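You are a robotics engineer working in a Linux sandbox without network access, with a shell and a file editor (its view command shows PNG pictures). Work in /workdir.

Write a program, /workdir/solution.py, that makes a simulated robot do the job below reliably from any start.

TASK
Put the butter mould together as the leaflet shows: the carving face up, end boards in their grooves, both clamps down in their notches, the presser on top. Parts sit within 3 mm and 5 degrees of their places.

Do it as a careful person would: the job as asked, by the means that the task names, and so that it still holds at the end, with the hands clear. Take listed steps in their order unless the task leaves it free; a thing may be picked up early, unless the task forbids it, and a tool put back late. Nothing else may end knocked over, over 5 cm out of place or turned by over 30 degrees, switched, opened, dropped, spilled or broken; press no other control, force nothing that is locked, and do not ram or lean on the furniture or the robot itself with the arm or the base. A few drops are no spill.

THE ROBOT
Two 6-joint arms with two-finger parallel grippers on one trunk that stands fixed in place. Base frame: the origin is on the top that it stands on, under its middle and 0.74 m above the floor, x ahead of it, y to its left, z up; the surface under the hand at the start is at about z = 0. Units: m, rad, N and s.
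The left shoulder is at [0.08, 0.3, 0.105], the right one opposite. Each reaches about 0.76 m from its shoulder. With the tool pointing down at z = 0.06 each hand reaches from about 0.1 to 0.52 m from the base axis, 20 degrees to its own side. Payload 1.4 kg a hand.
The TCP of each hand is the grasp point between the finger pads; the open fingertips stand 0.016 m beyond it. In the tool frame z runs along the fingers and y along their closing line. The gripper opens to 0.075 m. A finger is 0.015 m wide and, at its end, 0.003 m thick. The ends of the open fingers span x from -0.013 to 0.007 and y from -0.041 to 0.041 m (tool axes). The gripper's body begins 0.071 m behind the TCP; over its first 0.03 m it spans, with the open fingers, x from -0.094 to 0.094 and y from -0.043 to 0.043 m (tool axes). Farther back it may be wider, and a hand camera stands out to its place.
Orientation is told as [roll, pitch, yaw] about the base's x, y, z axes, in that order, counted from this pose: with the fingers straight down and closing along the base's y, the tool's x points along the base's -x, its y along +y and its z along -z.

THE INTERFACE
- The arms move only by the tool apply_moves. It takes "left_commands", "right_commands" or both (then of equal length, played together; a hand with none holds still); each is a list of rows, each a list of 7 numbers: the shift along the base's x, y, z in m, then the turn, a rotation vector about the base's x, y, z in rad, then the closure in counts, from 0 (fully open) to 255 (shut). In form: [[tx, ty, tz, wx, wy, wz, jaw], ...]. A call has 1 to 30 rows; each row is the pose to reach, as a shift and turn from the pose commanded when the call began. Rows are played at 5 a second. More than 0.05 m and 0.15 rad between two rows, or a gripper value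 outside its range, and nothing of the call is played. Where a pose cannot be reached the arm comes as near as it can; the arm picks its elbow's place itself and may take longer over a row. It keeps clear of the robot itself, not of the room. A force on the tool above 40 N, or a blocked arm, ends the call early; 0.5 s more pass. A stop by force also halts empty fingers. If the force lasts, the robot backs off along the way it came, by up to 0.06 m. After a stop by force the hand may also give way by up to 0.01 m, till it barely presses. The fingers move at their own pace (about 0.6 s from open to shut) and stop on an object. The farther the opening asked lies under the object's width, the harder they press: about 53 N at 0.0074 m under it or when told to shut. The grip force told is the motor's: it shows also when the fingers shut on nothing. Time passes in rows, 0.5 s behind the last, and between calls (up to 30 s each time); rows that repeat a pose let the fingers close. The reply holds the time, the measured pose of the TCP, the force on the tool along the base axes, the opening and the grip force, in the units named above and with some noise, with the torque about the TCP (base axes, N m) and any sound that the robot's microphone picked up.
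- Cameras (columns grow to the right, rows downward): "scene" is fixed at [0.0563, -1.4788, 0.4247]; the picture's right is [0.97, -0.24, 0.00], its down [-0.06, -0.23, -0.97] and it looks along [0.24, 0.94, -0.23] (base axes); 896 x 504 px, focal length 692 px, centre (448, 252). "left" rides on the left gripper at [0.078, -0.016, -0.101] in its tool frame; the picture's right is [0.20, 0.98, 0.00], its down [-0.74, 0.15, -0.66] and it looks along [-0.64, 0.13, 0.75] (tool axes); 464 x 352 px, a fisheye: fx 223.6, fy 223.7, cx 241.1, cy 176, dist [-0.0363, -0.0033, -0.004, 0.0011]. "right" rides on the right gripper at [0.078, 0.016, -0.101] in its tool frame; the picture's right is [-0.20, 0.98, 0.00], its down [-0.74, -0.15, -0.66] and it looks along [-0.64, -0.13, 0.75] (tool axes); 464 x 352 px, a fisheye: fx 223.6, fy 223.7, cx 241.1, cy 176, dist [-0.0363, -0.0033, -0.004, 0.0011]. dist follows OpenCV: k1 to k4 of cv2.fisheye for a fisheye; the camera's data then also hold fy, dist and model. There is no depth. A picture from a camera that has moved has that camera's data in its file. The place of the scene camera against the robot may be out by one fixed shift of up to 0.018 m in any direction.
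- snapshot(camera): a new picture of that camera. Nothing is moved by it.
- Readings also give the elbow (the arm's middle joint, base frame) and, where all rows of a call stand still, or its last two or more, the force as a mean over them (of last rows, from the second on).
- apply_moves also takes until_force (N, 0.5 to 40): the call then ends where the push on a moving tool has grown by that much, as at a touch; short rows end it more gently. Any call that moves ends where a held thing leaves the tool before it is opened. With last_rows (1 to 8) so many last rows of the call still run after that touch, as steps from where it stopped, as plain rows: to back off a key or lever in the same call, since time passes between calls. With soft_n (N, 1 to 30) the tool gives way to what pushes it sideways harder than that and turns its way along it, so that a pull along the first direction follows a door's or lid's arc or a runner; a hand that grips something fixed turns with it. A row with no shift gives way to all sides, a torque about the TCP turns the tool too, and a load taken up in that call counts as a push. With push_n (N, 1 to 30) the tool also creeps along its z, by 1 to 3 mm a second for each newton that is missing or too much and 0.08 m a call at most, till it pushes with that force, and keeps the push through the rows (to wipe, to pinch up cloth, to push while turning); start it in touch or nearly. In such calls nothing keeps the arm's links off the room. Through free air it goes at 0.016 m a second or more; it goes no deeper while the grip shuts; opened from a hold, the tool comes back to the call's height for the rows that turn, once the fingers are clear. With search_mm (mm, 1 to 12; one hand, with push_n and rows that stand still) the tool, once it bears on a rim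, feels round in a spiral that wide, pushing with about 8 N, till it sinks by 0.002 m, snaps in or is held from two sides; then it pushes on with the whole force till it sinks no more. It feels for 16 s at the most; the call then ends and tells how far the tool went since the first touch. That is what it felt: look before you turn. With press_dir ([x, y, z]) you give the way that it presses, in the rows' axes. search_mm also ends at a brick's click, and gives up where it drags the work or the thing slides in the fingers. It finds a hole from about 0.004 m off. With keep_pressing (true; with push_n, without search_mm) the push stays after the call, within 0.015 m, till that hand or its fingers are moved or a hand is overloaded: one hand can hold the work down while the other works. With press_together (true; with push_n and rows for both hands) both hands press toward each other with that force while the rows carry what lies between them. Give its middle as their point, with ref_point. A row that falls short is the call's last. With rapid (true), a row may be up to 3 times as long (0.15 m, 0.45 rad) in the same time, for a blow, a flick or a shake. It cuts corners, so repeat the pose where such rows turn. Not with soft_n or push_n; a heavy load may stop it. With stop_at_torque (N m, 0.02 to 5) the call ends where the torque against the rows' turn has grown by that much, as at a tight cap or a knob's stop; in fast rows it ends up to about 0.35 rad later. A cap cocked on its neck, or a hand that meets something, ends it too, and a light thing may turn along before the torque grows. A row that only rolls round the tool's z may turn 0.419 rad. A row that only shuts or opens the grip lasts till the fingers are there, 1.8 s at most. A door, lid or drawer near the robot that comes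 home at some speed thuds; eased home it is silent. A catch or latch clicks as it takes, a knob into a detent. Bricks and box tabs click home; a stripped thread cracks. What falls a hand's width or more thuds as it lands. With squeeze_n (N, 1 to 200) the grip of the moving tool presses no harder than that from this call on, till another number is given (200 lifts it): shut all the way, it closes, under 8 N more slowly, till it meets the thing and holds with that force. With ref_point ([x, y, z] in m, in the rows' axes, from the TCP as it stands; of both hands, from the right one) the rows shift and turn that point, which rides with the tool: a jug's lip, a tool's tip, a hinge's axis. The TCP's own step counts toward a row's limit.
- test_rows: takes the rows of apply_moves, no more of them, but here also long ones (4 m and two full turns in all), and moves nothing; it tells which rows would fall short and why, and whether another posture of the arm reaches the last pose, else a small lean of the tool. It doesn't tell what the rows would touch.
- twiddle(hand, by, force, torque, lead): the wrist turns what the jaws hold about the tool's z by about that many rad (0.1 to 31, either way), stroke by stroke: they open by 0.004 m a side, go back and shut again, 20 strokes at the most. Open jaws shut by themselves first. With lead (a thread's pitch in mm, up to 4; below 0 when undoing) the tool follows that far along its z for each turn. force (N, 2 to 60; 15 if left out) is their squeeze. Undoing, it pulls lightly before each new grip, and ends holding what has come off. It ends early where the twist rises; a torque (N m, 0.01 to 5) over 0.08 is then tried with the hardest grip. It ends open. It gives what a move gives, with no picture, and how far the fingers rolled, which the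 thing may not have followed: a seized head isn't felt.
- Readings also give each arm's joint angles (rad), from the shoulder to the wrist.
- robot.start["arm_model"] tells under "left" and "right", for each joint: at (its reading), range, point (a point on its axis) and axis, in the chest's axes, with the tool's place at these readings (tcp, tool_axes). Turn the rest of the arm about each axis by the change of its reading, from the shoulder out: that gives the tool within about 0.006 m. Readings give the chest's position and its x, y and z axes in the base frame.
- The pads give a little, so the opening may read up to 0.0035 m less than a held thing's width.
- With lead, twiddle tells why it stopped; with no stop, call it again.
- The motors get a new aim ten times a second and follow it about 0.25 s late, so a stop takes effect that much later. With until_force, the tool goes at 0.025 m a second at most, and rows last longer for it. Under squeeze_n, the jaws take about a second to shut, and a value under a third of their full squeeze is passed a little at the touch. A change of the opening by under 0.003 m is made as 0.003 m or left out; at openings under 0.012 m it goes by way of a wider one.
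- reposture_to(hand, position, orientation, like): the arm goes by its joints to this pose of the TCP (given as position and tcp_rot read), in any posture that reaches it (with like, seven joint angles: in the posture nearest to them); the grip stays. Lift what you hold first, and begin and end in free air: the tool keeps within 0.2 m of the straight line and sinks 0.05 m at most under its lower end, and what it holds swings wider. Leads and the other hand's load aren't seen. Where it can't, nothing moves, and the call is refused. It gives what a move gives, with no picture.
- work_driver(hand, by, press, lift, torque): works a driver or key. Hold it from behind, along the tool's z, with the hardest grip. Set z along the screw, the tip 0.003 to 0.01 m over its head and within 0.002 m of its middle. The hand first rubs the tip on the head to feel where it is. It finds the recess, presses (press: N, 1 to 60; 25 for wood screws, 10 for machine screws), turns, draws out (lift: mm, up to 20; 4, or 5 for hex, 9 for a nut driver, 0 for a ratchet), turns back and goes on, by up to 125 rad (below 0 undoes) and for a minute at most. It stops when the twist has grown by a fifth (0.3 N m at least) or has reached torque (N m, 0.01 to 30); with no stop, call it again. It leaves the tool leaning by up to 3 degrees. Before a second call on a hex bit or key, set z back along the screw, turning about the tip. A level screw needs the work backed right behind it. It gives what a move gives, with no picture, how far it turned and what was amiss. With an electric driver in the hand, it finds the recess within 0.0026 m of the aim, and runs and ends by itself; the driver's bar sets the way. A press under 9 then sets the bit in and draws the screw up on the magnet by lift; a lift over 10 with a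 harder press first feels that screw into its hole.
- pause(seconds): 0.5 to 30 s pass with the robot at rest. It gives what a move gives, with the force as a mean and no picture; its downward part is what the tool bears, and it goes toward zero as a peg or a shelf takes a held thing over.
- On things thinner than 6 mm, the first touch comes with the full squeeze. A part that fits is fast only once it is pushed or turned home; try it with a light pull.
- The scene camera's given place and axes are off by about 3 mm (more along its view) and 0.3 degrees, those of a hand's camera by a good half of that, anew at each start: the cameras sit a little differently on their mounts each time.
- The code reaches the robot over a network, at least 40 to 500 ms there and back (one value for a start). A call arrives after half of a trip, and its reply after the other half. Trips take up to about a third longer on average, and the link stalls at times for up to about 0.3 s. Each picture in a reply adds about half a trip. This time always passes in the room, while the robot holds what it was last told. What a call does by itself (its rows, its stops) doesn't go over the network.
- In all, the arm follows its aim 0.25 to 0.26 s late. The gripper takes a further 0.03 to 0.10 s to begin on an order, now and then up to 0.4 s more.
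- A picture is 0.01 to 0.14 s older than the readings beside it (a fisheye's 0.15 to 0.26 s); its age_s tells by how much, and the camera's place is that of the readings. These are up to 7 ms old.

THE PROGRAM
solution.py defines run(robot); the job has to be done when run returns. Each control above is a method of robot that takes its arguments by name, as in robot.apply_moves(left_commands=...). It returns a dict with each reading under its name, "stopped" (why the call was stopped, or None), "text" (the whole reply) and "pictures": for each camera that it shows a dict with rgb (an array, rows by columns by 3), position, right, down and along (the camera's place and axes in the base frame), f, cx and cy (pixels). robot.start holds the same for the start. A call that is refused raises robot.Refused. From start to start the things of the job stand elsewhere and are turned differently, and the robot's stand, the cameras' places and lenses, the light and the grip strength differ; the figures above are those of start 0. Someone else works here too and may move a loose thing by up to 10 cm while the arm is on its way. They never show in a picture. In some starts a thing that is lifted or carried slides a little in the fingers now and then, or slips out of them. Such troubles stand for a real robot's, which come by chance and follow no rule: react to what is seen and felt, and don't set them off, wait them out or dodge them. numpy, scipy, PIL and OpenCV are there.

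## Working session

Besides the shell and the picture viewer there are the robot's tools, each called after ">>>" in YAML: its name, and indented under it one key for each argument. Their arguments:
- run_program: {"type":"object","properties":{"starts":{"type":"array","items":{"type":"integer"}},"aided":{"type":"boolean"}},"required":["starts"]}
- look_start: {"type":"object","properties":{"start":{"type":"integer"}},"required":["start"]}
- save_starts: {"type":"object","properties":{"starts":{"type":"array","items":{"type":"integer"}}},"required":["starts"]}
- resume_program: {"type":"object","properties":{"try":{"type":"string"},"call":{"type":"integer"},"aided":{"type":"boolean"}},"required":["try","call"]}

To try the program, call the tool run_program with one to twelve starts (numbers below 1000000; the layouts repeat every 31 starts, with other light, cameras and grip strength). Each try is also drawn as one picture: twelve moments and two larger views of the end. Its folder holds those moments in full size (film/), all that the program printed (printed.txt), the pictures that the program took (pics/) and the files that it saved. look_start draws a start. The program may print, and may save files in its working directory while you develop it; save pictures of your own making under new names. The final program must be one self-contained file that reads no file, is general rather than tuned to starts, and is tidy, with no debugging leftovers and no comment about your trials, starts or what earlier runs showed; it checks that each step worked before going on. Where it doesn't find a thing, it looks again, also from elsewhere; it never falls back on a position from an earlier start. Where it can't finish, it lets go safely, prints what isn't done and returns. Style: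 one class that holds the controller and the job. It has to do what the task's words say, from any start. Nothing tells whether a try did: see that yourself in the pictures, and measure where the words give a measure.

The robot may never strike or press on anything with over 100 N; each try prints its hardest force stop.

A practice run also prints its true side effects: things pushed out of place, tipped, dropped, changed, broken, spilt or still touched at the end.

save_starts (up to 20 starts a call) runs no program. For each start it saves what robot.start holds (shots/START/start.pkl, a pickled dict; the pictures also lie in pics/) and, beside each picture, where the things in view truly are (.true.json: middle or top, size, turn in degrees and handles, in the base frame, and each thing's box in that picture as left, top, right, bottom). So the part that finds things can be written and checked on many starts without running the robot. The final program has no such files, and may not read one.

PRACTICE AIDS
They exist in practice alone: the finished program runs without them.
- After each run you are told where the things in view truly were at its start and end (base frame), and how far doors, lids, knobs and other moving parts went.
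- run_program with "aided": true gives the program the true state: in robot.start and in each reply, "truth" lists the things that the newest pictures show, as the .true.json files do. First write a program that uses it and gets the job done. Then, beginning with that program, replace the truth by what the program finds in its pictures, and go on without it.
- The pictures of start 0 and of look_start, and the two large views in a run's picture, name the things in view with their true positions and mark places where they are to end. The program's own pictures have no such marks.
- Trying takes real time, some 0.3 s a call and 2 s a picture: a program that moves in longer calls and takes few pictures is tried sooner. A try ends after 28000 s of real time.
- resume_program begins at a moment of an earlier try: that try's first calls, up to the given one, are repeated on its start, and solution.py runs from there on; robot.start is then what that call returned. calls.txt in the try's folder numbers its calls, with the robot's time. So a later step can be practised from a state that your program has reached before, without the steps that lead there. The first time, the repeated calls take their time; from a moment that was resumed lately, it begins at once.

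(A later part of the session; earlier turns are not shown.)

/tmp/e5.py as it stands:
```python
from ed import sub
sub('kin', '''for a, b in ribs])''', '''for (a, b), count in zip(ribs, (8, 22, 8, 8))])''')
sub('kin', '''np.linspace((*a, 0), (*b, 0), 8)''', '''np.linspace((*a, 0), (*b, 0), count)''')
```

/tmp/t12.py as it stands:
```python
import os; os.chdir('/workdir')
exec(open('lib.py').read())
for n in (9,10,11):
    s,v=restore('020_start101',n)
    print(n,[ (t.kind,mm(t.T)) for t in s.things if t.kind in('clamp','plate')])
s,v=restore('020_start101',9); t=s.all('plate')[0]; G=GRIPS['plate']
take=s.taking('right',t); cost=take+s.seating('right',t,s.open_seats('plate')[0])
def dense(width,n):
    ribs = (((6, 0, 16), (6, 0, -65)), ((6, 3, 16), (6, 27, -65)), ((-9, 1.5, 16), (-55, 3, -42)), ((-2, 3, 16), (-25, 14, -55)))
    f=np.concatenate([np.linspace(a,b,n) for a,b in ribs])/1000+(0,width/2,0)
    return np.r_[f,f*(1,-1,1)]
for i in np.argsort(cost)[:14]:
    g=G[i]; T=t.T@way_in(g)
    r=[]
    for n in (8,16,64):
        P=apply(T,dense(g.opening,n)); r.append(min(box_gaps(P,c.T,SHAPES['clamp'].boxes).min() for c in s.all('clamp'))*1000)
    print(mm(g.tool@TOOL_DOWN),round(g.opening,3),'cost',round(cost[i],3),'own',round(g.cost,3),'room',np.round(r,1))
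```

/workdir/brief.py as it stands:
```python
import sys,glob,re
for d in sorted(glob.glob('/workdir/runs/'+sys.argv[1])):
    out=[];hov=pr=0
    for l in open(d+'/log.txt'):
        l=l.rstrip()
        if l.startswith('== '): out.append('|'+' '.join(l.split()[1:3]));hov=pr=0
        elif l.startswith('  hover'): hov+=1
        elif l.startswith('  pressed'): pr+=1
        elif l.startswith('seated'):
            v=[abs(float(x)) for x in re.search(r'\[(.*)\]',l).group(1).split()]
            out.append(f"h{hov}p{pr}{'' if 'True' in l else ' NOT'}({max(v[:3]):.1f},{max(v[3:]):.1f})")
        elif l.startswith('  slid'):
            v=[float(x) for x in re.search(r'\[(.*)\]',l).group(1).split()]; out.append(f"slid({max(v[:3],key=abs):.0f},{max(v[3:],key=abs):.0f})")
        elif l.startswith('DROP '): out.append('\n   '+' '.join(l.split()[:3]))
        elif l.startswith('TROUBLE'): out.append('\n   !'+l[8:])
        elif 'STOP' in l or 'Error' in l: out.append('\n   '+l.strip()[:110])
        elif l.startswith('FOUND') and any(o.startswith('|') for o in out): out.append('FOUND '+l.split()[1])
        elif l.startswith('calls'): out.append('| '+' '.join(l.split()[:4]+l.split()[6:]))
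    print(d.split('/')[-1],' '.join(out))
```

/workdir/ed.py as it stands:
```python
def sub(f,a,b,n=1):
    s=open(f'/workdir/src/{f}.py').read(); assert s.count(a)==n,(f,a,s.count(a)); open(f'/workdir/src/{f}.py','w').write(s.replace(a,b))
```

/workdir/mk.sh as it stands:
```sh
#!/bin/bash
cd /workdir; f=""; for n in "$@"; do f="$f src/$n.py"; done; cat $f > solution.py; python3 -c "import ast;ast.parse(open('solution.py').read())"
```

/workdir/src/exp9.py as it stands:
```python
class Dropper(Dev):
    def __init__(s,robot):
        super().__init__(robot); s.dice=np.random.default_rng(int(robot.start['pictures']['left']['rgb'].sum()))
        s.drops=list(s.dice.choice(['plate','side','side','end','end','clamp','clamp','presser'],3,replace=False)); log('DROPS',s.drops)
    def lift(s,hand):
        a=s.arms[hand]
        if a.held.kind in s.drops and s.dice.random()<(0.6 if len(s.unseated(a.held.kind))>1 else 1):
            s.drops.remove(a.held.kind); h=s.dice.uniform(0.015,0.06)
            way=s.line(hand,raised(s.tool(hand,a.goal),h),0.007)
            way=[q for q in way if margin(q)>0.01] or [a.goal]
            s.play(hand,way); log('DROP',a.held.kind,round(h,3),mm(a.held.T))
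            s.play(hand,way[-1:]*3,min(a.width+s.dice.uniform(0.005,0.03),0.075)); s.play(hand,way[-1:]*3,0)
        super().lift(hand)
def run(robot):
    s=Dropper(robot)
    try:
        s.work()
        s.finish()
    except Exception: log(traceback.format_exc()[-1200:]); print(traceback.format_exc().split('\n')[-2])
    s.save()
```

```bash
cd /workdir && sed -i "s/sub('kin'/sub('model'/" /tmp/e5.py && python3 -c "import sys; sys.path.insert(0,'.'); exec(open('/tmp/e5.py').read())"; python3 /tmp/t12.py | tail -14 | head -5; sed -i 's/uniform(0.015,0.06)/uniform(0.04,0.095)/' src/exp9.py; ./mk.sh kin model vis srch ctl see job dev exp9; grep -n 'count) for' solution.py
```

```text
[  0.    0.   17.5   0.    0.  180. ] 0.069 cost 0.181 own 0.0 room [-0.7 -1.4 -1.9]
[  0.    0.   17.5   0.    0.  180. ] 0.063 cost 0.183 own 0.06 room [0.7 1.6 0.7]
[ -1.39   0.    18.14  -7.85   0.   179.83] 0.069 cost 0.186 own 0.013 room [ 0.1 -1.3 -1.4]
[ -1.39   0.    18.14  -7.85   0.   179.83] 0.063 cost 0.187 own 0.073 room [0.9 1.7 0.9]
[ 2.78  0.   18.65  0.   10.    0.  ] 0.063 cost 0.192 own 0.086 room [1.2 1.7 1.2]
172:    finger = np.concatenate([np.linspace((*a, 0), (*b, 0), count) for (a, b), count in zip(ribs, (8, 22, 8, 8))])
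```

>>> run_program:
  starts: [132,110,111,112,113,114,115,116]
  aided: true

```text
start 132: the program ran to its end; ended at 876 s after 366 calls; force stops 0; side effects: none; picture: runs/021_start132/film.png
truly, at the start (base frame, m): butter mould base middle [0.24, -0.055, 0.014], turned 174.0 degrees; grooved mould side middle [0.295, 0.234, 0.042], turned 99.0 degrees; mould end board middle [0.433, 0.316, 0.037], turned -81.0 degrees; mould clamp middle [0.28, -0.269, 0.034], turned -90.0 degrees; grooved mould side middle [0.364, 0.246, 0.042], turned 99.0 degrees; mould end board middle [0.452, 0.202, 0.037], turned -81.0 degrees; mould clamp middle [0.28, -0.401, 0.034], turned -90.0 degrees; carved print plate middle [0.334, -0.424, 0.016], turned 91.0 degrees; butter presser middle [0.458, -0.335, 0.038], turned -90.0 degrees; mould side board middle [0.388, 0.25, 0.009], turned -81.0 degrees; mould presser board middle [0.38, -0.335, 0.008], turned -90.0 degrees; butter mould leaflet middle [0.633, -0.393, 0.133], turned -90.0 degrees; small blue t-shirt middle [0.325, -0.595, 0.035], its own corners (two of the hem, then the upper outer ends) [[0.258, -0.595, 0.002], [0.313, -0.592, 0.002], [0.359, -0.69, 0.001], [0.271, -0.518, 0.001]], the middle of its top edge [0.43, -0.607, 0.004], 21% lying open
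truly, at the end (base frame, m): butter mould base middle [0.185, 0.005, 0.014], turned -178.0 degrees; grooved mould side middle [0.184, 0.039, 0.046], turned -178.0 degrees; mould end board middle [0.125, 0.003, 0.051], turned -88.0 degrees; mould clamp middle [0.107, 0.002, 0.068], turned -88.0 degrees; grooved mould side middle [0.186, -0.03, 0.046], turned 2.0 degrees; mould end board middle [0.245, 0.007, 0.051], turned -88.0 degrees; mould clamp middle [0.263, 0.007, 0.068], turned 92.0 degrees; carved print plate middle [0.185, 0.005, 0.03], turned -178.0 degrees; butter presser middle [0.186, 0.005, 0.098], turned 2.0 degrees; small blue t-shirt middle [0.325, -0.595, 0.035], its own corners (two of the hem, then the upper outer ends) [[0.258, -0.595, 0.002], [0.313, -0.592, 0.002], [0.359, -0.69, 0.001], [0.271, -0.518, 0.001]], the middle of its top edge [0.43, -0.607, 0.004], 21% lying open; mould presser board middle [0.38, -0.335, 0.008], turned -90.0 degrees; mould side board middle [0.388, 0.25, 0.009], turned -81.0 degrees; butter mould leaflet middle [0.633, -0.393, 0.133], turned -90.0 degrees
Trying again, as the plate slipped out of the right hand
Trying again, as the fingers met something on their way to the plate
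Trying again, as the fingers met something on their way to the plate
Trying again, as the fingers met something on their way to the plate
Trying again, as the side slipped out of the left hand
Trying again, as the side slipped out of the left hand
Trying again, as the presser slipped out of the right hand
Trying again, as the presser is not where it was
The butter mould is together.

start 110: the program ran to its end; ended at 795 s after 323 calls; force stops 0; side effects: none; picture: runs/021_start110/film.png
truly, at the start (base frame, m): butter mould base middle [0.308, -0.151, 0.014], turned -33.0 degrees; grooved mould side middle [0.295, 0.266, 0.042], turned 61.0 degrees; mould end board middle [0.454, 0.245, 0.037], turned -119.0 degrees; mould clamp middle [0.28, -0.369, 0.034], turned -90.0 degrees; grooved mould side middle [0.356, 0.232, 0.042], turned 61.0 degrees; mould end board middle [0.399, 0.143, 0.037], turned -119.0 degrees; mould clamp middle [0.28, -0.501, 0.034], turned -90.0 degrees; carved print plate middle [0.355, -0.435, 0.016], turned -90.0 degrees; butter presser middle [0.453, -0.501, 0.038], turned 75.0 degrees; mould side board middle [0.378, 0.22, 0.009], turned -119.0 degrees; small blue t-shirt middle [0.325, -0.695, 0.035], its own corners (two of the hem, then the upper outer ends) [[0.258, -0.695, 0.002], [0.313, -0.692, 0.002], [0.359, -0.79, 0.001], [0.271, -0.618, 0.001]], the middle of its top edge [0.43, -0.707, 0.004], 21% lying open; mould presser board middle [0.38, -0.435, 0.008], turned -90.0 degrees; butter mould leaflet middle [0.627, -0.51, 0.133], turned -90.0 degrees
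truly, at the end (base frame, m): butter mould base middle [0.197, -0.012, 0.014], turned -3.0 degrees; grooved mould side middle [0.195, -0.047, 0.046], turned -3.0 degrees; mould end board middle [0.257, -0.015, 0.051], turned 87.0 degrees; mould clamp middle [0.119, -0.008, 0.068], turned 87.0 degrees; grooved mould side middle [0.199, 0.022, 0.046], turned 177.0 degrees; mould end board middle [0.137, -0.009, 0.051], turned 87.0 degrees; mould clamp middle [0.275, -0.015, 0.068], turned 87.0 degrees; carved print plate middle [0.197, -0.012, 0.03], turned 177.0 degrees; butter presser middle [0.197, -0.012, 0.098], turned 177.0 degrees; mould presser board middle [0.38, -0.435, 0.008], turned -90.0 degrees; mould side board middle [0.376, 0.221, 0.009], turned -118.0 degrees; small blue t-shirt middle [0.325, -0.695, 0.035], its own corners (two of the hem, then the upper outer ends) [[0.258, -0.695, 0.002], [0.313, -0.692, 0.002], [0.359, -0.79, 0.001], [0.271, -0.618, 0.001]], the middle of its top edge [0.43, -0.707, 0.004], 21% lying open; butter mould leaflet middle [0.627, -0.51, 0.133], turned -90.0 degrees
Trying again, as the plate slipped out of the right hand
Trying again, as the end slipped out of the left hand
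Trying again, as the end is not where it was
Trying again, as the end is not where it was
Trying again, as the end is not where it was
Trying again, as the presser slipped out of the right hand
The butter mould is together.

start 111: the program ran to its end; ended at 753 s after 332 calls; force stops 0; side effects: none; picture: runs/021_start111/film.png
truly, at the start (base frame, m): butter mould base middle [0.304, -0.138, 0.014], turned -128.0 degrees; grooved mould side middle [0.326, 0.274, 0.042], turned 70.0 degrees; mould end board middle [0.487, 0.278, 0.037], turned -110.0 degrees; mould clamp middle [0.28, -0.369, 0.034], turned -90.0 degrees; grooved mould side middle [0.392, 0.251, 0.042], turned 70.0 degrees; mould end board middle [0.448, 0.169, 0.037], turned -110.0 degrees; mould clamp middle [0.28, -0.501, 0.034], turned -90.0 degrees; carved print plate middle [0.362, -0.509, 0.016], turned 93.0 degrees; butter presser middle [0.458, -0.435, 0.038], turned -90.0 degrees; mould side board middle [0.416, 0.242, 0.009], turned -110.0 degrees; mould presser board middle [0.38, -0.435, 0.008], turned -90.0 degrees; small blue t-shirt middle [0.325, -0.695, 0.035], its own corners (two of the hem, then the upper outer ends) [[0.258, -0.695, 0.002], [0.313, -0.692, 0.002], [0.359, -0.79, 0.001], [0.271, -0.618, 0.001]], the middle of its top edge [0.43, -0.707, 0.004], 21% lying open; welcome goods board middle [0.65, 0.33, -0.188], turned -90.0 degrees; butter mould leaflet middle [0.627, -0.51, 0.133], turned -90.0 degrees
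truly, at the end (base frame, m): butter mould base middle [0.218, -0.007, 0.014], turned -150.0 degrees; grooved mould side middle [0.235, -0.037, 0.046], turned 30.0 degrees; mould end board middle [0.269, 0.024, 0.051], turned 120.0 degrees; mould clamp middle [0.285, 0.032, 0.068], turned 120.0 degrees; grooved mould side middle [0.2, 0.022, 0.046], turned -150.0 degrees; mould end board middle [0.165, -0.038, 0.051], turned 120.0 degrees; mould clamp middle [0.15, -0.047, 0.068], turned 121.0 degrees; carved print plate middle [0.218, -0.007, 0.03], turned -150.0 degrees; butter presser middle [0.218, -0.006, 0.098], turned 31.0 degrees; mould presser board middle [0.381, -0.435, 0.008], turned -90.0 degrees; mould side board middle [0.415, 0.243, 0.009], turned -110.0 degrees; small blue t-shirt middle [0.325, -0.694, 0.034], its own corners (two of the hem, then the upper outer ends) [[0.258, -0.695, 0.002], [0.313, -0.692, 0.002], [0.359, -0.79, 0.001], [0.271, -0.618, 0.001]], the middle of its top edge [0.43, -0.707, 0.004], 21% lying open; butter mould leaflet middle [0.627, -0.51, 0.133], turned -90.0 degrees
Trying again, as the side slipped out of the left hand
Trying again, as the clamp slipped out of the right hand
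Trying again, as the fingers met something on their way to the clamp
Trying again, as the presser slipped out of the right hand
The butter mould is together.

start 112: the program ran to its end; ended at 826 s after 345 calls; force stops 0; side effects: none; picture: runs/021_start112/film.png
truly, at the start (base frame, m): butter mould base middle [0.194, -0.079, 0.014], turned -42.0 degrees; grooved mould side middle [0.184, 0.264, 0.042], turned 91.0 degrees; mould end board middle [0.333, 0.324, 0.037], turned -89.0 degrees; mould clamp middle [0.18, -0.369, 0.034], turned -90.0 degrees; grooved mould side middle [0.254, 0.265, 0.042], turned 91.0 degrees; mould end board middle [0.335, 0.208, 0.037], turned -89.0 degrees; mould clamp middle [0.18, -0.501, 0.034], turned -90.0 degrees; carved print plate middle [0.253, -0.287, 0.015], turned 123.0 degrees; butter presser middle [0.367, -0.422, 0.038], turned 95.0 degrees; mould side board middle [0.279, 0.265, 0.009], turned -89.0 degrees; mould presser board middle [0.28, -0.435, 0.008], turned -90.0 degrees; butter mould leaflet middle [0.527, -0.51, 0.133], turned -90.0 degrees; linen napkin middle [0.831, -0.212, 0.14], its own corners [[0.673, -0.367, 0.141], [0.975, -0.369, 0.14], [0.983, -0.066, 0.142], [0.681, -0.063, 0.14]], 100% lying open; small blue t-shirt middle [0.225, -0.695, 0.035], its own corners (two of the hem, then the upper outer ends) [[0.158, -0.695, 0.002], [0.213, -0.692, 0.002], [0.259, -0.79, 0.001], [0.171, -0.618, 0.001]], the middle of its top edge [0.33, -0.707, 0.004], 21% lying open
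truly, at the end (base frame, m): butter mould base middle [0.194, -0.078, 0.014], turned -42.0 degrees; grooved mould side middle [0.218, -0.053, 0.046], turned 138.0 degrees; mould end board middle [0.15, -0.038, 0.051], turned 48.0 degrees; mould clamp middle [0.252, -0.131, 0.068], turned 48.0 degrees; grooved mould side middle [0.171, -0.104, 0.046], turned -42.0 degrees; mould end board middle [0.238, -0.12, 0.054], turned 147.0 degrees; mould clamp middle [0.137, -0.026, 0.068], turned 48.0 degrees; carved print plate middle [0.194, -0.078, 0.03], turned -42.0 degrees; butter presser middle [0.367, -0.422, 0.038], turned 95.0 degrees; mould presser board middle [0.28, -0.435, 0.008], turned -90.0 degrees; mould side board middle [0.279, 0.265, 0.009], turned -89.0 degrees; butter mould leaflet middle [0.527, -0.51, 0.133], turned -90.0 degrees; small blue t-shirt middle [0.225, -0.695, 0.035], its own corners (two of the hem, then the upper outer ends) [[0.158, -0.695, 0.002], [0.213, -0.692, 0.002], [0.259, -0.79, 0.001], [0.171, -0.618, 0.001]], the middle of its top edge [0.33, -0.707, 0.004], 21% lying open
Trying again, as the side slipped out of the left hand
Trying again, as the end slipped out of the left hand
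Trying again, as the fingers did not close on the end
Trying again, as the fingers met something on their way to the end
Trying again, as the fingers met something on their way to the end
Trying again, as the fingers met something on their way to the end
Trying again, as the fingers met something on their way to the end
Trying again, as the fingers met something on their way to the end
Trying again, as the fingers met something on their way to the end
Trying again, as the fingers met something on their way to the end
Trying again, as the fingers met something on their way to the end
Not done, not in place: end, presser

start 113: the program ran to its end; ended at 768 s after 312 calls; force stops 0; side effects: none; picture: runs/021_start113/film.png
truly, at the start (base frame, m): butter mould base middle [0.351, 0.195, 0.014], turned -14.0 degrees; grooved mould side middle [0.306, 0.516, 0.042], turned 76.0 degrees; mould end board middle [0.466, 0.535, 0.037], turned -104.0 degrees; mould clamp middle [0.28, -0.069, 0.034], turned -90.0 degrees; grooved mould side middle [0.374, 0.499, 0.042], turned 76.0 degrees; mould end board middle [0.437, 0.423, 0.037], turned -104.0 degrees; mould clamp middle [0.28, -0.201, 0.034], turned -90.0 degrees; carved print plate middle [0.355, -0.135, 0.016], turned -90.0 degrees; butter presser middle [0.458, -0.135, 0.038], turned -90.0 degrees; small blue t-shirt middle [0.325, -0.395, 0.035], its own corners (two of the hem, then the upper outer ends) [[0.258, -0.395, 0.002], [0.313, -0.392, 0.002], [0.359, -0.49, 0.001], [0.271, -0.318, 0.001]], the middle of its top edge [0.43, -0.407, 0.004], 21% lying open; mould presser board middle [0.38, -0.135, 0.008], turned -90.0 degrees; butter mould leaflet middle [0.627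, -0.21, 0.133], turned -90.0 degrees; mould side board middle [0.398, 0.492, 0.009], turned -104.0 degrees; stoneware vinegar cruet middle [0.37, -0.289, -0.313], turned -90.0 degrees
truly, at the end (base frame, m): butter mould base middle [0.197, 0.111, 0.014], turned 44.0 degrees; grooved mould side middle [0.221, 0.086, 0.046], turned 44.0 degrees; mould end board middle [0.24, 0.153, 0.051], turned 134.0 degrees; mould clamp middle [0.253, 0.165, 0.068], turned -46.0 degrees; grooved mould side middle [0.173, 0.136, 0.046], turned -137.0 degrees; mould end board middle [0.153, 0.07, 0.051], turned 134.0 degrees; mould clamp middle [0.14, 0.058, 0.068], turned -46.0 degrees; butter presser middle [0.198, 0.111, 0.098], turned 43.0 degrees; small blue t-shirt middle [0.325, -0.395, 0.035], its own corners (two of the hem, then the upper outer ends) [[0.258, -0.395, 0.002], [0.313, -0.392, 0.002], [0.359, -0.49, 0.001], [0.271, -0.318, 0.001]], the middle of its top edge [0.43, -0.407, 0.004], 21% lying open; mould side board middle [0.397, 0.493, 0.009], turned -104.0 degrees; mould presser board middle [0.379, -0.135, 0.008], turned -90.0 degrees; butter mould leaflet middle [0.627, -0.21, 0.133], turned -90.0 degrees
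Trying again, as the side slipped out of the left hand
Trying again, as the clamp slipped out of the right hand
Trying again, as the clamp slipped out of the left hand
The butter mould is together.

start 114: the program ran to its end; ended at 813 s after 325 calls; force stops 0; side effects: none; picture: runs/021_start114/film.png
truly, at the start (base frame, m): butter mould base middle [0.329, -0.117, 0.014], turned 57.0 degrees; grooved mould side middle [0.307, 0.236, 0.042], turned 95.0 degrees; mould end board middle [0.451, 0.307, 0.037], turned -85.0 degrees; mould clamp middle [0.28, -0.369, 0.034], turned -90.0 degrees; grooved mould side middle [0.376, 0.242, 0.042], turned 95.0 degrees; mould end board middle [0.461, 0.192, 0.037], turned -85.0 degrees; mould clamp middle [0.28, -0.501, 0.034], turned -90.0 degrees; carved print plate middle [0.461, -0.296, 0.015], turned 6.0 degrees; butter presser middle [0.458, -0.435, 0.038], turned -90.0 degrees; mould side board middle [0.401, 0.245, 0.009], turned -85.0 degrees; mould presser board middle [0.38, -0.435, 0.008], turned -90.0 degrees; small blue t-shirt middle [0.325, -0.695, 0.035], its own corners (two of the hem, then the upper outer ends) [[0.258, -0.695, 0.002], [0.313, -0.692, 0.002], [0.359, -0.79, 0.001], [0.271, -0.618, 0.001]], the middle of its top edge [0.43, -0.707, 0.004], 21% lying open; welcome goods board middle [0.65, 0.33, -0.188], turned -90.0 degrees; nougat bar middle [0.65, 0.415, -0.176], turned 0.0 degrees; butter mould leaflet middle [0.631, -0.486, 0.133], turned -91.0 degrees
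truly, at the end (base frame, m): butter mould base middle [0.224, -0.039, 0.014], turned 29.0 degrees; grooved mould side middle [0.207, -0.009, 0.046], turned -151.0 degrees; mould end board middle [0.172, -0.069, 0.051], turned -61.0 degrees; mould clamp middle [0.292, -0.001, 0.068], turned 119.0 degrees; grooved mould side middle [0.241, -0.069, 0.046], turned 29.0 degrees; mould end board middle [0.277, -0.01, 0.051], turned -61.0 degrees; mould clamp middle [0.157, -0.077, 0.068], turned 119.0 degrees; carved print plate middle [0.225, -0.039, 0.03], turned 29.0 degrees; butter presser middle [0.224, -0.039, 0.098], turned 29.0 degrees; mould presser board middle [0.38, -0.435, 0.008], turned -90.0 degrees; mould side board middle [0.402, 0.245, 0.009], turned -85.0 degrees; small blue t-shirt middle [0.325, -0.695, 0.035], its own corners (two of the hem, then the upper outer ends) [[0.258, -0.695, 0.002], [0.313, -0.692, 0.002], [0.359, -0.79, 0.001], [0.271, -0.618, 0.001]], the middle of its top edge [0.43, -0.707, 0.004], 21% lying open; butter mould leaflet middle [0.631, -0.487, 0.133], turned -91.0 degrees
Trying again, as the plate slipped out of the right hand
Trying again, as the side slipped out of the left hand
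Trying again, as the side slipped out of the left hand
Trying again, as the side is not where it was
The butter mould is together.

start 115: the program ran to its end; ended at 957 s after 371 calls; force stops 0; side effects: none; picture: runs/021_start115/film.png
truly, at the start (base frame, m): butter mould base middle [0.238, -0.189, 0.014], turned 59.0 degrees; grooved mould side middle [0.212, 0.216, 0.042], turned 87.0 degrees; mould end board middle [0.365, 0.265, 0.037], turned -93.0 degrees; mould clamp middle [0.18, -0.419, 0.034], turned -90.0 degrees; grooved mould side middle [0.282, 0.212, 0.042], turned 87.0 degrees; mould end board middle [0.358, 0.149, 0.037], turned -93.0 degrees; mould clamp middle [0.18, -0.551, 0.034], turned -90.0 degrees; carved print plate middle [0.255, -0.485, 0.016], turned -90.0 degrees; butter presser middle [0.358, -0.485, 0.038], turned -90.0 degrees; mould side board middle [0.307, 0.21, 0.009], turned -93.0 degrees; mould presser board middle [0.28, -0.485, 0.008], turned -90.0 degrees; small blue t-shirt middle [0.225, -0.745, 0.035], its own corners (two of the hem, then the upper outer ends) [[0.158, -0.745, 0.002], [0.213, -0.742, 0.002], [0.259, -0.84, 0.001], [0.171, -0.668, 0.001]], the middle of its top edge [0.33, -0.757, 0.004], 21% lying open; butter mould leaflet middle [0.527, -0.56, 0.133], turned -90.0 degrees
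truly, at the end (base frame, m): butter mould base middle [0.172, -0.034, 0.014], turned 0.0 degrees; grooved mould side middle [0.171, -0.069, 0.046], turned 0.0 degrees; mould end board middle [0.231, -0.034, 0.051], turned 90.0 degrees; mould clamp middle [0.281, 0.398, -0.671], turned -74.0 degrees; grooved mould side middle [0.171, 0.0, 0.046], turned 180.0 degrees; mould end board middle [0.111, -0.034, 0.051], turned -90.0 degrees; mould clamp middle [0.249, -0.034, 0.068], turned 90.0 degrees; carved print plate middle [0.172, -0.034, 0.03], turned 0.0 degrees; butter presser middle [0.358, -0.485, 0.038], turned -90.0 degrees; mould presser board middle [0.28, -0.485, 0.008], turned -90.0 degrees; mould side board middle [0.307, 0.21, 0.009], turned -93.0 degrees; butter mould leaflet middle [0.527, -0.56, 0.133], turned -90.0 degrees; small blue t-shirt middle [0.225, -0.745, 0.035], its own corners (two of the hem, then the upper outer ends) [[0.158, -0.745, 0.002], [0.213, -0.742, 0.002], [0.259, -0.84, 0.001], [0.171, -0.668, 0.001]], the middle of its top edge [0.33, -0.757, 0.004], 21% lying open
Trying again, as the side slipped out of the left hand
Trying again, as the end slipped out of the left hand
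Trying again, as the end is not where it was
Trying again, as the clamp slipped out of the right hand
Trying again, as the clamp is not where it was
The clamp is not found.
The clamp is not found.
Not done, not in place: clamp, presser

start 116: the program ran to its end; ended at 717 s after 309 calls; force stops 0; side effects: none; picture: runs/021_start116/film.png
truly, at the start (base frame, m): butter mould base middle [0.308, -0.14, 0.014], turned 115.0 degrees; grooved mould side middle [0.309, 0.294, 0.042], turned 62.0 degrees; mould end board middle [0.469, 0.276, 0.037], turned -118.0 degrees; mould clamp middle [0.28, -0.369, 0.034], turned -90.0 degrees; grooved mould side middle [0.371, 0.262, 0.042], turned 62.0 degrees; mould end board middle [0.415, 0.173, 0.037], turned -118.0 degrees; mould clamp middle [0.28, -0.501, 0.034], turned -90.0 degrees; carved print plate middle [0.368, -0.43, 0.016], turned 83.0 degrees; butter presser middle [0.458, -0.435, 0.038], turned -90.0 degrees; mould side board middle [0.393, 0.25, 0.009], turned -118.0 degrees; mould presser board middle [0.38, -0.435, 0.008], turned -90.0 degrees; butter mould leaflet middle [0.627, -0.51, 0.133], turned -90.0 degrees; small blue t-shirt middle [0.325, -0.695, 0.035], its own corners (two of the hem, then the upper outer ends) [[0.258, -0.695, 0.002], [0.313, -0.692, 0.002], [0.359, -0.79, 0.001], [0.271, -0.618, 0.001]], the middle of its top edge [0.43, -0.707, 0.004], 21% lying open
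truly, at the end (base frame, m): butter mould base middle [0.227, 0.024, 0.014], turned 162.0 degrees; grooved mould side middle [0.238, 0.057, 0.046], turned 162.0 degrees; mould end board middle [0.284, 0.006, 0.051], turned 72.0 degrees; mould clamp middle [0.153, 0.048, 0.068], turned -108.0 degrees; grooved mould side middle [0.217, -0.009, 0.046], turned -18.0 degrees; mould end board middle [0.17, 0.043, 0.051], turned 72.0 degrees; mould clamp middle [0.302, 0.0, 0.068], turned 72.0 degrees; carved print plate middle [0.227, 0.024, 0.03], turned -18.0 degrees; butter presser middle [0.228, 0.025, 0.098], turned -18.0 degrees; mould presser board middle [0.379, -0.435, 0.008], turned -90.0 degrees; mould side board middle [0.392, 0.251, 0.009], turned -117.0 degrees; small blue t-shirt middle [0.325, -0.695, 0.035], its own corners (two of the hem, then the upper outer ends) [[0.258, -0.695, 0.002], [0.313, -0.692, 0.002], [0.359, -0.79, 0.001], [0.271, -0.618, 0.001]], the middle of its top edge [0.43, -0.707, 0.004], 21% lying open; butter mould leaflet middle [0.627, -0.51, 0.133], turned -90.0 degrees
Trying again, as the side slipped out of the left hand
Trying again, as the clamp slipped out of the right hand
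Trying again, as the presser slipped out of the right hand
The butter mould is together.
```

```bash
cd /workdir && python3 brief.py '021_start11[25]' | cut -c1-400; awk '/DROP end/{f=1} f' runs/021_start112/log.txt | grep -v '^  fit.*s -\|^  end?\|hover\|sunk to 0.0[0-3]' | cut -c1-175 | awk '/== clamp/{exit} 1' | tail -62
```

```text
021_start112 |base None |plate right slid(-0,-1) h1p1(0.6,0.2) |side left 
   DROP side 0.054 
   !the side slipped out of the left hand @ 55 FOUND side |side left h3p1(0.2,0.3) |side left h2p1(0.2,0.2) |end left 
   DROP end 0.079 
   !the end slipped out of the left hand @ 130 FOUND end |end left h1p1(0.3,0.6) |end left 
   !the fingers did not close on the end @ 170 |end left |hand over slid(-9,-1) h1p4(1.0,0.8) |clamp right h2p1(0.4,0.8) |clamp right h2p1(0.5,0.3) |end left 
   !the fingers met something on their way to the end @ 282 |end left 
   !the fingers met something on their way to the end @ 290 |end right 
   !the fingers met something on their way to the end @ 299 |end right 
   !the fingers met something on their way to the end @ 307 |end left 
   !the fingers met something on their way to the end @ 317 |end right 
   !the fingers met something on their way to the end @ 326 |end right 
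   !the fingers met something on their way to the end @ 333 |end left 
   !the fingers met something on their way to the end @ 343 | calls 345 pics 89 cpu 132
021_start115 |base right |plate right h1p2(0.6,0.3) |side left h2p1(0.3,0.3) |side left 
   DROP side 0.066 
   !the side slipped out of the left hand @ 95 FOUND side |side left h1p1(0.3,0.2) |end left h1p1(0.3,0.2) |end left 
   DROP end 0.055 
   !the end slipped out of the left hand @ 160 FOUND end |end right 
   !the end is not where it was @ 171 FOUND end |end left slid(-4,-2) h1p1(0.4,0.3) |clamp right h2p1(0.3,0.4) |clamp right 
   DROP clamp 0.085 
   !the clamp slipped out of the right hand @ 241 FOUND clamp |clamp right |hand over |clamp left 
   !the clamp is not where it was @ 276 | calls 371 pics 109 cpu 138
  fit 182 pic 44 call 165 left end:0.74/32 s 8.6 d [-1.49  1.39  2.13 -0.31 -1.01 -0.2 ]
  fit 183 pic 44 call 165 left end:0.75/31 s 12.9 d [-1.4   1.05  2.04  1.17 -1.48  2.77]
  at grip @ 167 [ 1.01  0.46  0.48  0.09  0.07 -0.08] w 0.0749 F [0.4, -0.3, -0.1] bias [-0.1 -0.2  0.1 -0.   0.   0. ]
  gripped @ 168 [ 1.32  0.56  0.73 -0.09  0.19  0.09] w 0.0636 F [-1.2, 1.1, -0.3] bias [-0.1 -0.2  0.1 -0.   0.   0. ]
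TROUBLE the fingers did not close on the end @ 170
== end left cost 1.30 grip [0.01 0.   0.01 0.   2.01 0.  ] 0.034 @ 170
  fit 184 pic 45 call 172 left rack:1.00/32 s 30.7 d [ 0.56 -0.92 -0.11  0.09 -0.28  0.32]
  fit 186 pic 45 call 172 left end:0.94/7 s 3.4 d [  1.54 -10.49   1.36   1.22  -0.04  -2.25]
  fit 187 pic 46 call 174 left rack:1.00/32 s 30.9 d [-0.24  0.54  0.38 -0.07  0.02 -0.28]
  fit 188 pic 46 call 174 left end:0.92/15 s 9.2 d [ 0.12 -2.13 -0.14 -0.03  0.12 -0.33]
  fit 189 pic 46 call 174 left end:0.69/20 s 9.0 d [ 1.53 -2.81 -0.25 -0.54 -0.17  0.1 ]
  at grip @ 176 [-0.12 -0.13 -0.04 -0.    0.01  0.02] w 0.0344 F [-0.1, -0.7, 0.2] bias [ 0.  -0.2 -0.   0.   0.   0.1]
  gripped @ 177 [-0.14  0.48 -0.09 -0.18  0.02  0.02] w 0.0092 F [-1.0, -0.8, 0.4] bias [ 0.  -0.2 -0.   0.   0.   0.1]
== hand over 0.08 [ 0.31  0.01  0.29  0.15 -1.13  1.4 ] grip [-0.02  0.    0.05  0.    0.    0.  ] @ 178
   truth end [307. -16. 297.] yaw -128.0 tilt 46
  fit 190 pic 47 call 180 left end:0.86/12 s 1.4 d [-0.33 -1.02 -0.89  0.25  0.   -1.04]
  fit 191 pic 47 call 180 left end:0.87/13 s 5.0 d [-8.93 -0.42 -0.33 -0.01 -0.85 -0.81]
  slid [-8.93 -0.42 -0.33 -0.01 -0.85 -0.81] @ 180
  fit 192 pic 48 call 183 right end:0.81/9 s 1.0 d [-0.27 -2.28  0.21  0.39 -0.13  0.26]
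  fit 193 pic 48 call 183 right end:0.93/7 s 4.7 d [ 0.2  -4.68  0.12 -0.67 -0.27 -1.9 ]
  fit 194 pic 49 call 185 right end:0.72/10 s 3.0 d [-0.42 -0.84 -0.   -0.3  -0.02  0.08]
  fit 195 pic 49 call 185 right end:0.89/10 s 6.2 d [ 0.01 -2.39 -0.49  0.47 -0.82  0.21]
  at grip @ 187 [ 1.98 -0.08 -0.44 -0.19  0.33  0.03] w 0.0343 F [0.3, 0.5, 0.5] bias [-0.1 -0.1  0.  -0.   0.1 -0. ]
  gripped @ 188 [ 1.73  1.2  -0.    0.72  0.22 -1.82] w 0.0092 F [-0.3, -0.1, 0.8] bias [-0.1 -0.1  0.  -0.   0.1 -0. ]
   truth end [ 238. -114.  139.] yaw -9.0 tilt 91
  fit 196 pic 50 call 194 right end:0.70/18 s 2.5 d [ 0.01  0.3  -0.   -0.09  0.06 -0.46]
  fit 197 pic 50 call 194 right end:0.78/15 s 4.4 d [ 3.02  0.12  2.18 -0.09 -0.56 -0.08]
  fit 198 pic 50 call 194 right base:0.93/81 side:0.91/44 side:0.93/50 end:1.00/13 plate:0.86/15 s 119.1 d [ 0.1   2.65  2.83 -0.76  1.37  1.33]
   truth end [ 238. -121.  124.] yaw 38.0 tilt 93
  fit 199 pic 51 call 196 right end:0.68/16 s 2.3 d [-0.24  0.13 -0.05 -0.15  0.08 -0.4 ]
  fit 200 pic 51 call 196 right end:0.69/18 s 2.6 d [-0.99  0.21 -1.31 -0.12  3.92  0.04]
  fit 201 pic 51 call 196 right base:0.93/83 side:0.89/42 side:0.92/50 end:1.00/14 plate:0.95/19 s 120.0 d [-0.4  -0.01  0.22  0.07 -0.14  0.04]
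   truth end [ 237. -120.  114.] yaw 40.0 tilt 92
  fit 202 pic 52 call 201 right end:0.67/16 s 2.1 d [-0.2   0.12 -0.07 -0.24  0.07 -0.35]
  fit 203 pic 52 call 201 right end:0.79/14 s 3.5 d [-1.86  0.3   2.06 -0.02  2.83 -0.32]
  fit 204 pic 52 call 201 right base:0.93/85 side:0.90/40 side:0.97/53 end:1.00/12 plate:0.91/19 s 125.7 d [ 0.22 -0.12 -0.23 -0.05  0.05  0.05]
  sunk to 0.050 @ 202 [ 0.17  0.68 47.75  0.1   0.15  0.25] w 0.0091 F [2.6, 1.6, -0.1] bias [ 0. -0. -0.  0. -0. -0.]
  sunk to -0.004 @ 204 [ 2.97  0.22  5.21  0.15 -0.98 -0.03] w 0.0091 F [-1.4, -1.3, 6.7] bias [ 0. -0. -0.  0. -0. -0.]
   truth side [218. -52.  46.] yaw 138.0 tilt 2
   truth end [ 239. -119.   55.] yaw 27.0 tilt 91
  fit 205 pic 53 call 205 right end:0.82/6 s 1.8 d [ 0.03 -0.13  0.02  0.01 -0.04 -0.17]
  fit 206 pic 53 call 205 right end:0.71/6 s 1.1 d [ 1.16 -0.14  0.07  0.01 -1.   -0.05]
  fit 207 pic 53 call 205 right base:0.93/79 side:0.86/32 side:0.96/61 end:1.00/13 plate:1.00/12 s 116.2 d [-0.87  0.34 -0.1   0.09  0.07 -0.  ]
  pressed @ 205 [ 1.99 -0.43  5.44  0.47 -1.01 -0.37] w 0.0091 F [-1.4, -1.3, 6.7] bias [ 0. -0. -0.  0. -0. -0.]
  sunk to -0.004 @ 206 [ 2.03  0.14  5.39  0.36 -1.01 -0.08] w 0.0091 F [-1.5, -1.6, 7.0] bias [ 0. -0. -0.  0. -0. -0.]
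  fit 209 pic 54 call 207 right end:0.67/6 s 0.5 d [ 2.09  0.04  0.71  0.01 -1.91 -0.13]
  fit 210 pic 54 call 207 right base:0.90/79 side:0.84/32 side:0.97/61 end:1.00/13 plate:1.00/12 s 114.9 d [-0.34  0.02 -0.07 -0.01 -0.11  0.1 ]
  pressed @ 207 [ 2.01 -0.43  5.47  0.35 -1.02 -0.09] w 0.0091 F [-1.5, -1.6, 7.0] bias [ 0. -0. -0.  0. -0. -0.]
  sunk to -0.006 @ 208 [ 2.17 -0.24  5.41 -0.11 -1.25 -0.1 ] w 0.0091 F [-0.3, -1.6, 7.2] bias [ 0. -0. -0.  0. -0. -0.]
  fit 211 pic 55 call 209 right none
  fit 212 pic 55 call 209 right none
  fit 213 pic 55 call 209 right base:0.91/79 side:0.84/32 side:0.93/61 end:1.00/13 plate:1.00/12 s 112.7 d [-0.11  0.04 -0.04  0.06 -0.    0.01]
  pressed @ 209 [ 2.   -0.36  5.37 -0.1  -1.2  -0.15] w 0.0091 F [-0.3, -1.6, 7.2] bias [ 0. -0. -0.  0. -0. -0.]
  sunk to -0.008 @ 210 [ 1.62 -0.49  4.99 -0.09 -1.22  0.06] w 0.0091 F [0.7, 0.3, 10.3] bias [ 0. -0. -0.  0. -0. -0.]
  fit 214 pic 56 call 211 right none
  fit 215 pic 56 call 211 right none
  fit 216 pic 56 call 211 right base:0.92/80 side:0.85/32 side:0.96/61 end:1.00/12 plate:1.00/12 s 114.8 d [ 0.07  0.14 -0.03 -0.04 -0.02  0.05]
  pressed @ 211 [ 2.12 -0.53  5.18 -0.08 -1.27 -0.09] w 0.0091 F [0.7, 0.3, 10.3] bias [ 0. -0. -0.  0. -0. -0.]
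  fit 217 pic 57 call 214 right base:0.90/79 side:0.89/45 side:0.95/56 end:1.00/12 plate:0.90/16 s 117.0 d [ 0.64 -0.36  0.85 -0.04 -0.06 -0.03]
  fit 218 pic 57 call 214 right end:0.83/20 s 5.7 d [-0.29 -0.94  0.13  0.79 -0.49 -0.19]
  fit 219 pic 57 call 214 right end:0.87/20 s 7.3 d [ 0.34  0.39  2.86  1.79 -2.01 -0.59]
seated end True [-0.12 -0.99  0.13  0.79 -0.49 -0.1 ] @ 214
```

```bash
cd /workdir && cp final_v1.py solution.py && wc -l solution.py src/*.py && cat mk.sh && cat mkfinal.py && ls runs | tail -30
```

```text
  1626 solution.py
   315 src/ctl.py
    60 src/dev.py
    32 src/exp1.py
    16 src/exp2.py
    34 src/exp3.py
    39 src/exp4.py
    44 src/exp5.py
     8 src/exp6.py
     7 src/exp7.py
    20 src/exp8.py
    20 src/exp9.py
   387 src/job.py
   146 src/kin.py
     9 src/main.py
   208 src/model.py
   277 src/see.py
   100 src/srch.py
    39 src/tools.py
   207 src/vis.py
  3594 total
#!/bin/bash
cd /workdir; f=""; for n in "$@"; do f="$f src/$n.py"; done; cat $f > solution.py; python3 -c "import ast;ast.parse(open('solution.py').read())"
import re, ast
s = ''.join(open(f'/workdir/src/{n}.py').read() for n in 'kin model vis srch ctl see job main'.split())
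s = re.sub(r'\n    def saw\(self.*?\n        pass\n', '', s, flags=re.S)
s = re.sub(r'\n    def trace\(self.*?\n        pass\n', '', s, flags=re.S)
s = ''.join(l for l in s.splitlines(True) if not re.match(r'\s*self\.(trace|saw)\(', l))
ast.parse(s)
assert 'trace(f' not in s and 'self.saw' not in s and 'self.trace' not in s
open('/workdir/solution.py', 'w').write(s)
018_start69
018_start88
018_start92
018_start93
018_start94
018_start95
018_start96
018_start97
018_start98
018_start99
019_start100
019_start101
019_start102
019_start103
019_start104
019_start105
019_start106
019_start107
019_start108
019_start109
020_start101
020_start102
021_start110
021_start111
021_start112
021_start113
021_start114
021_start115
021_start116
021_start132
```

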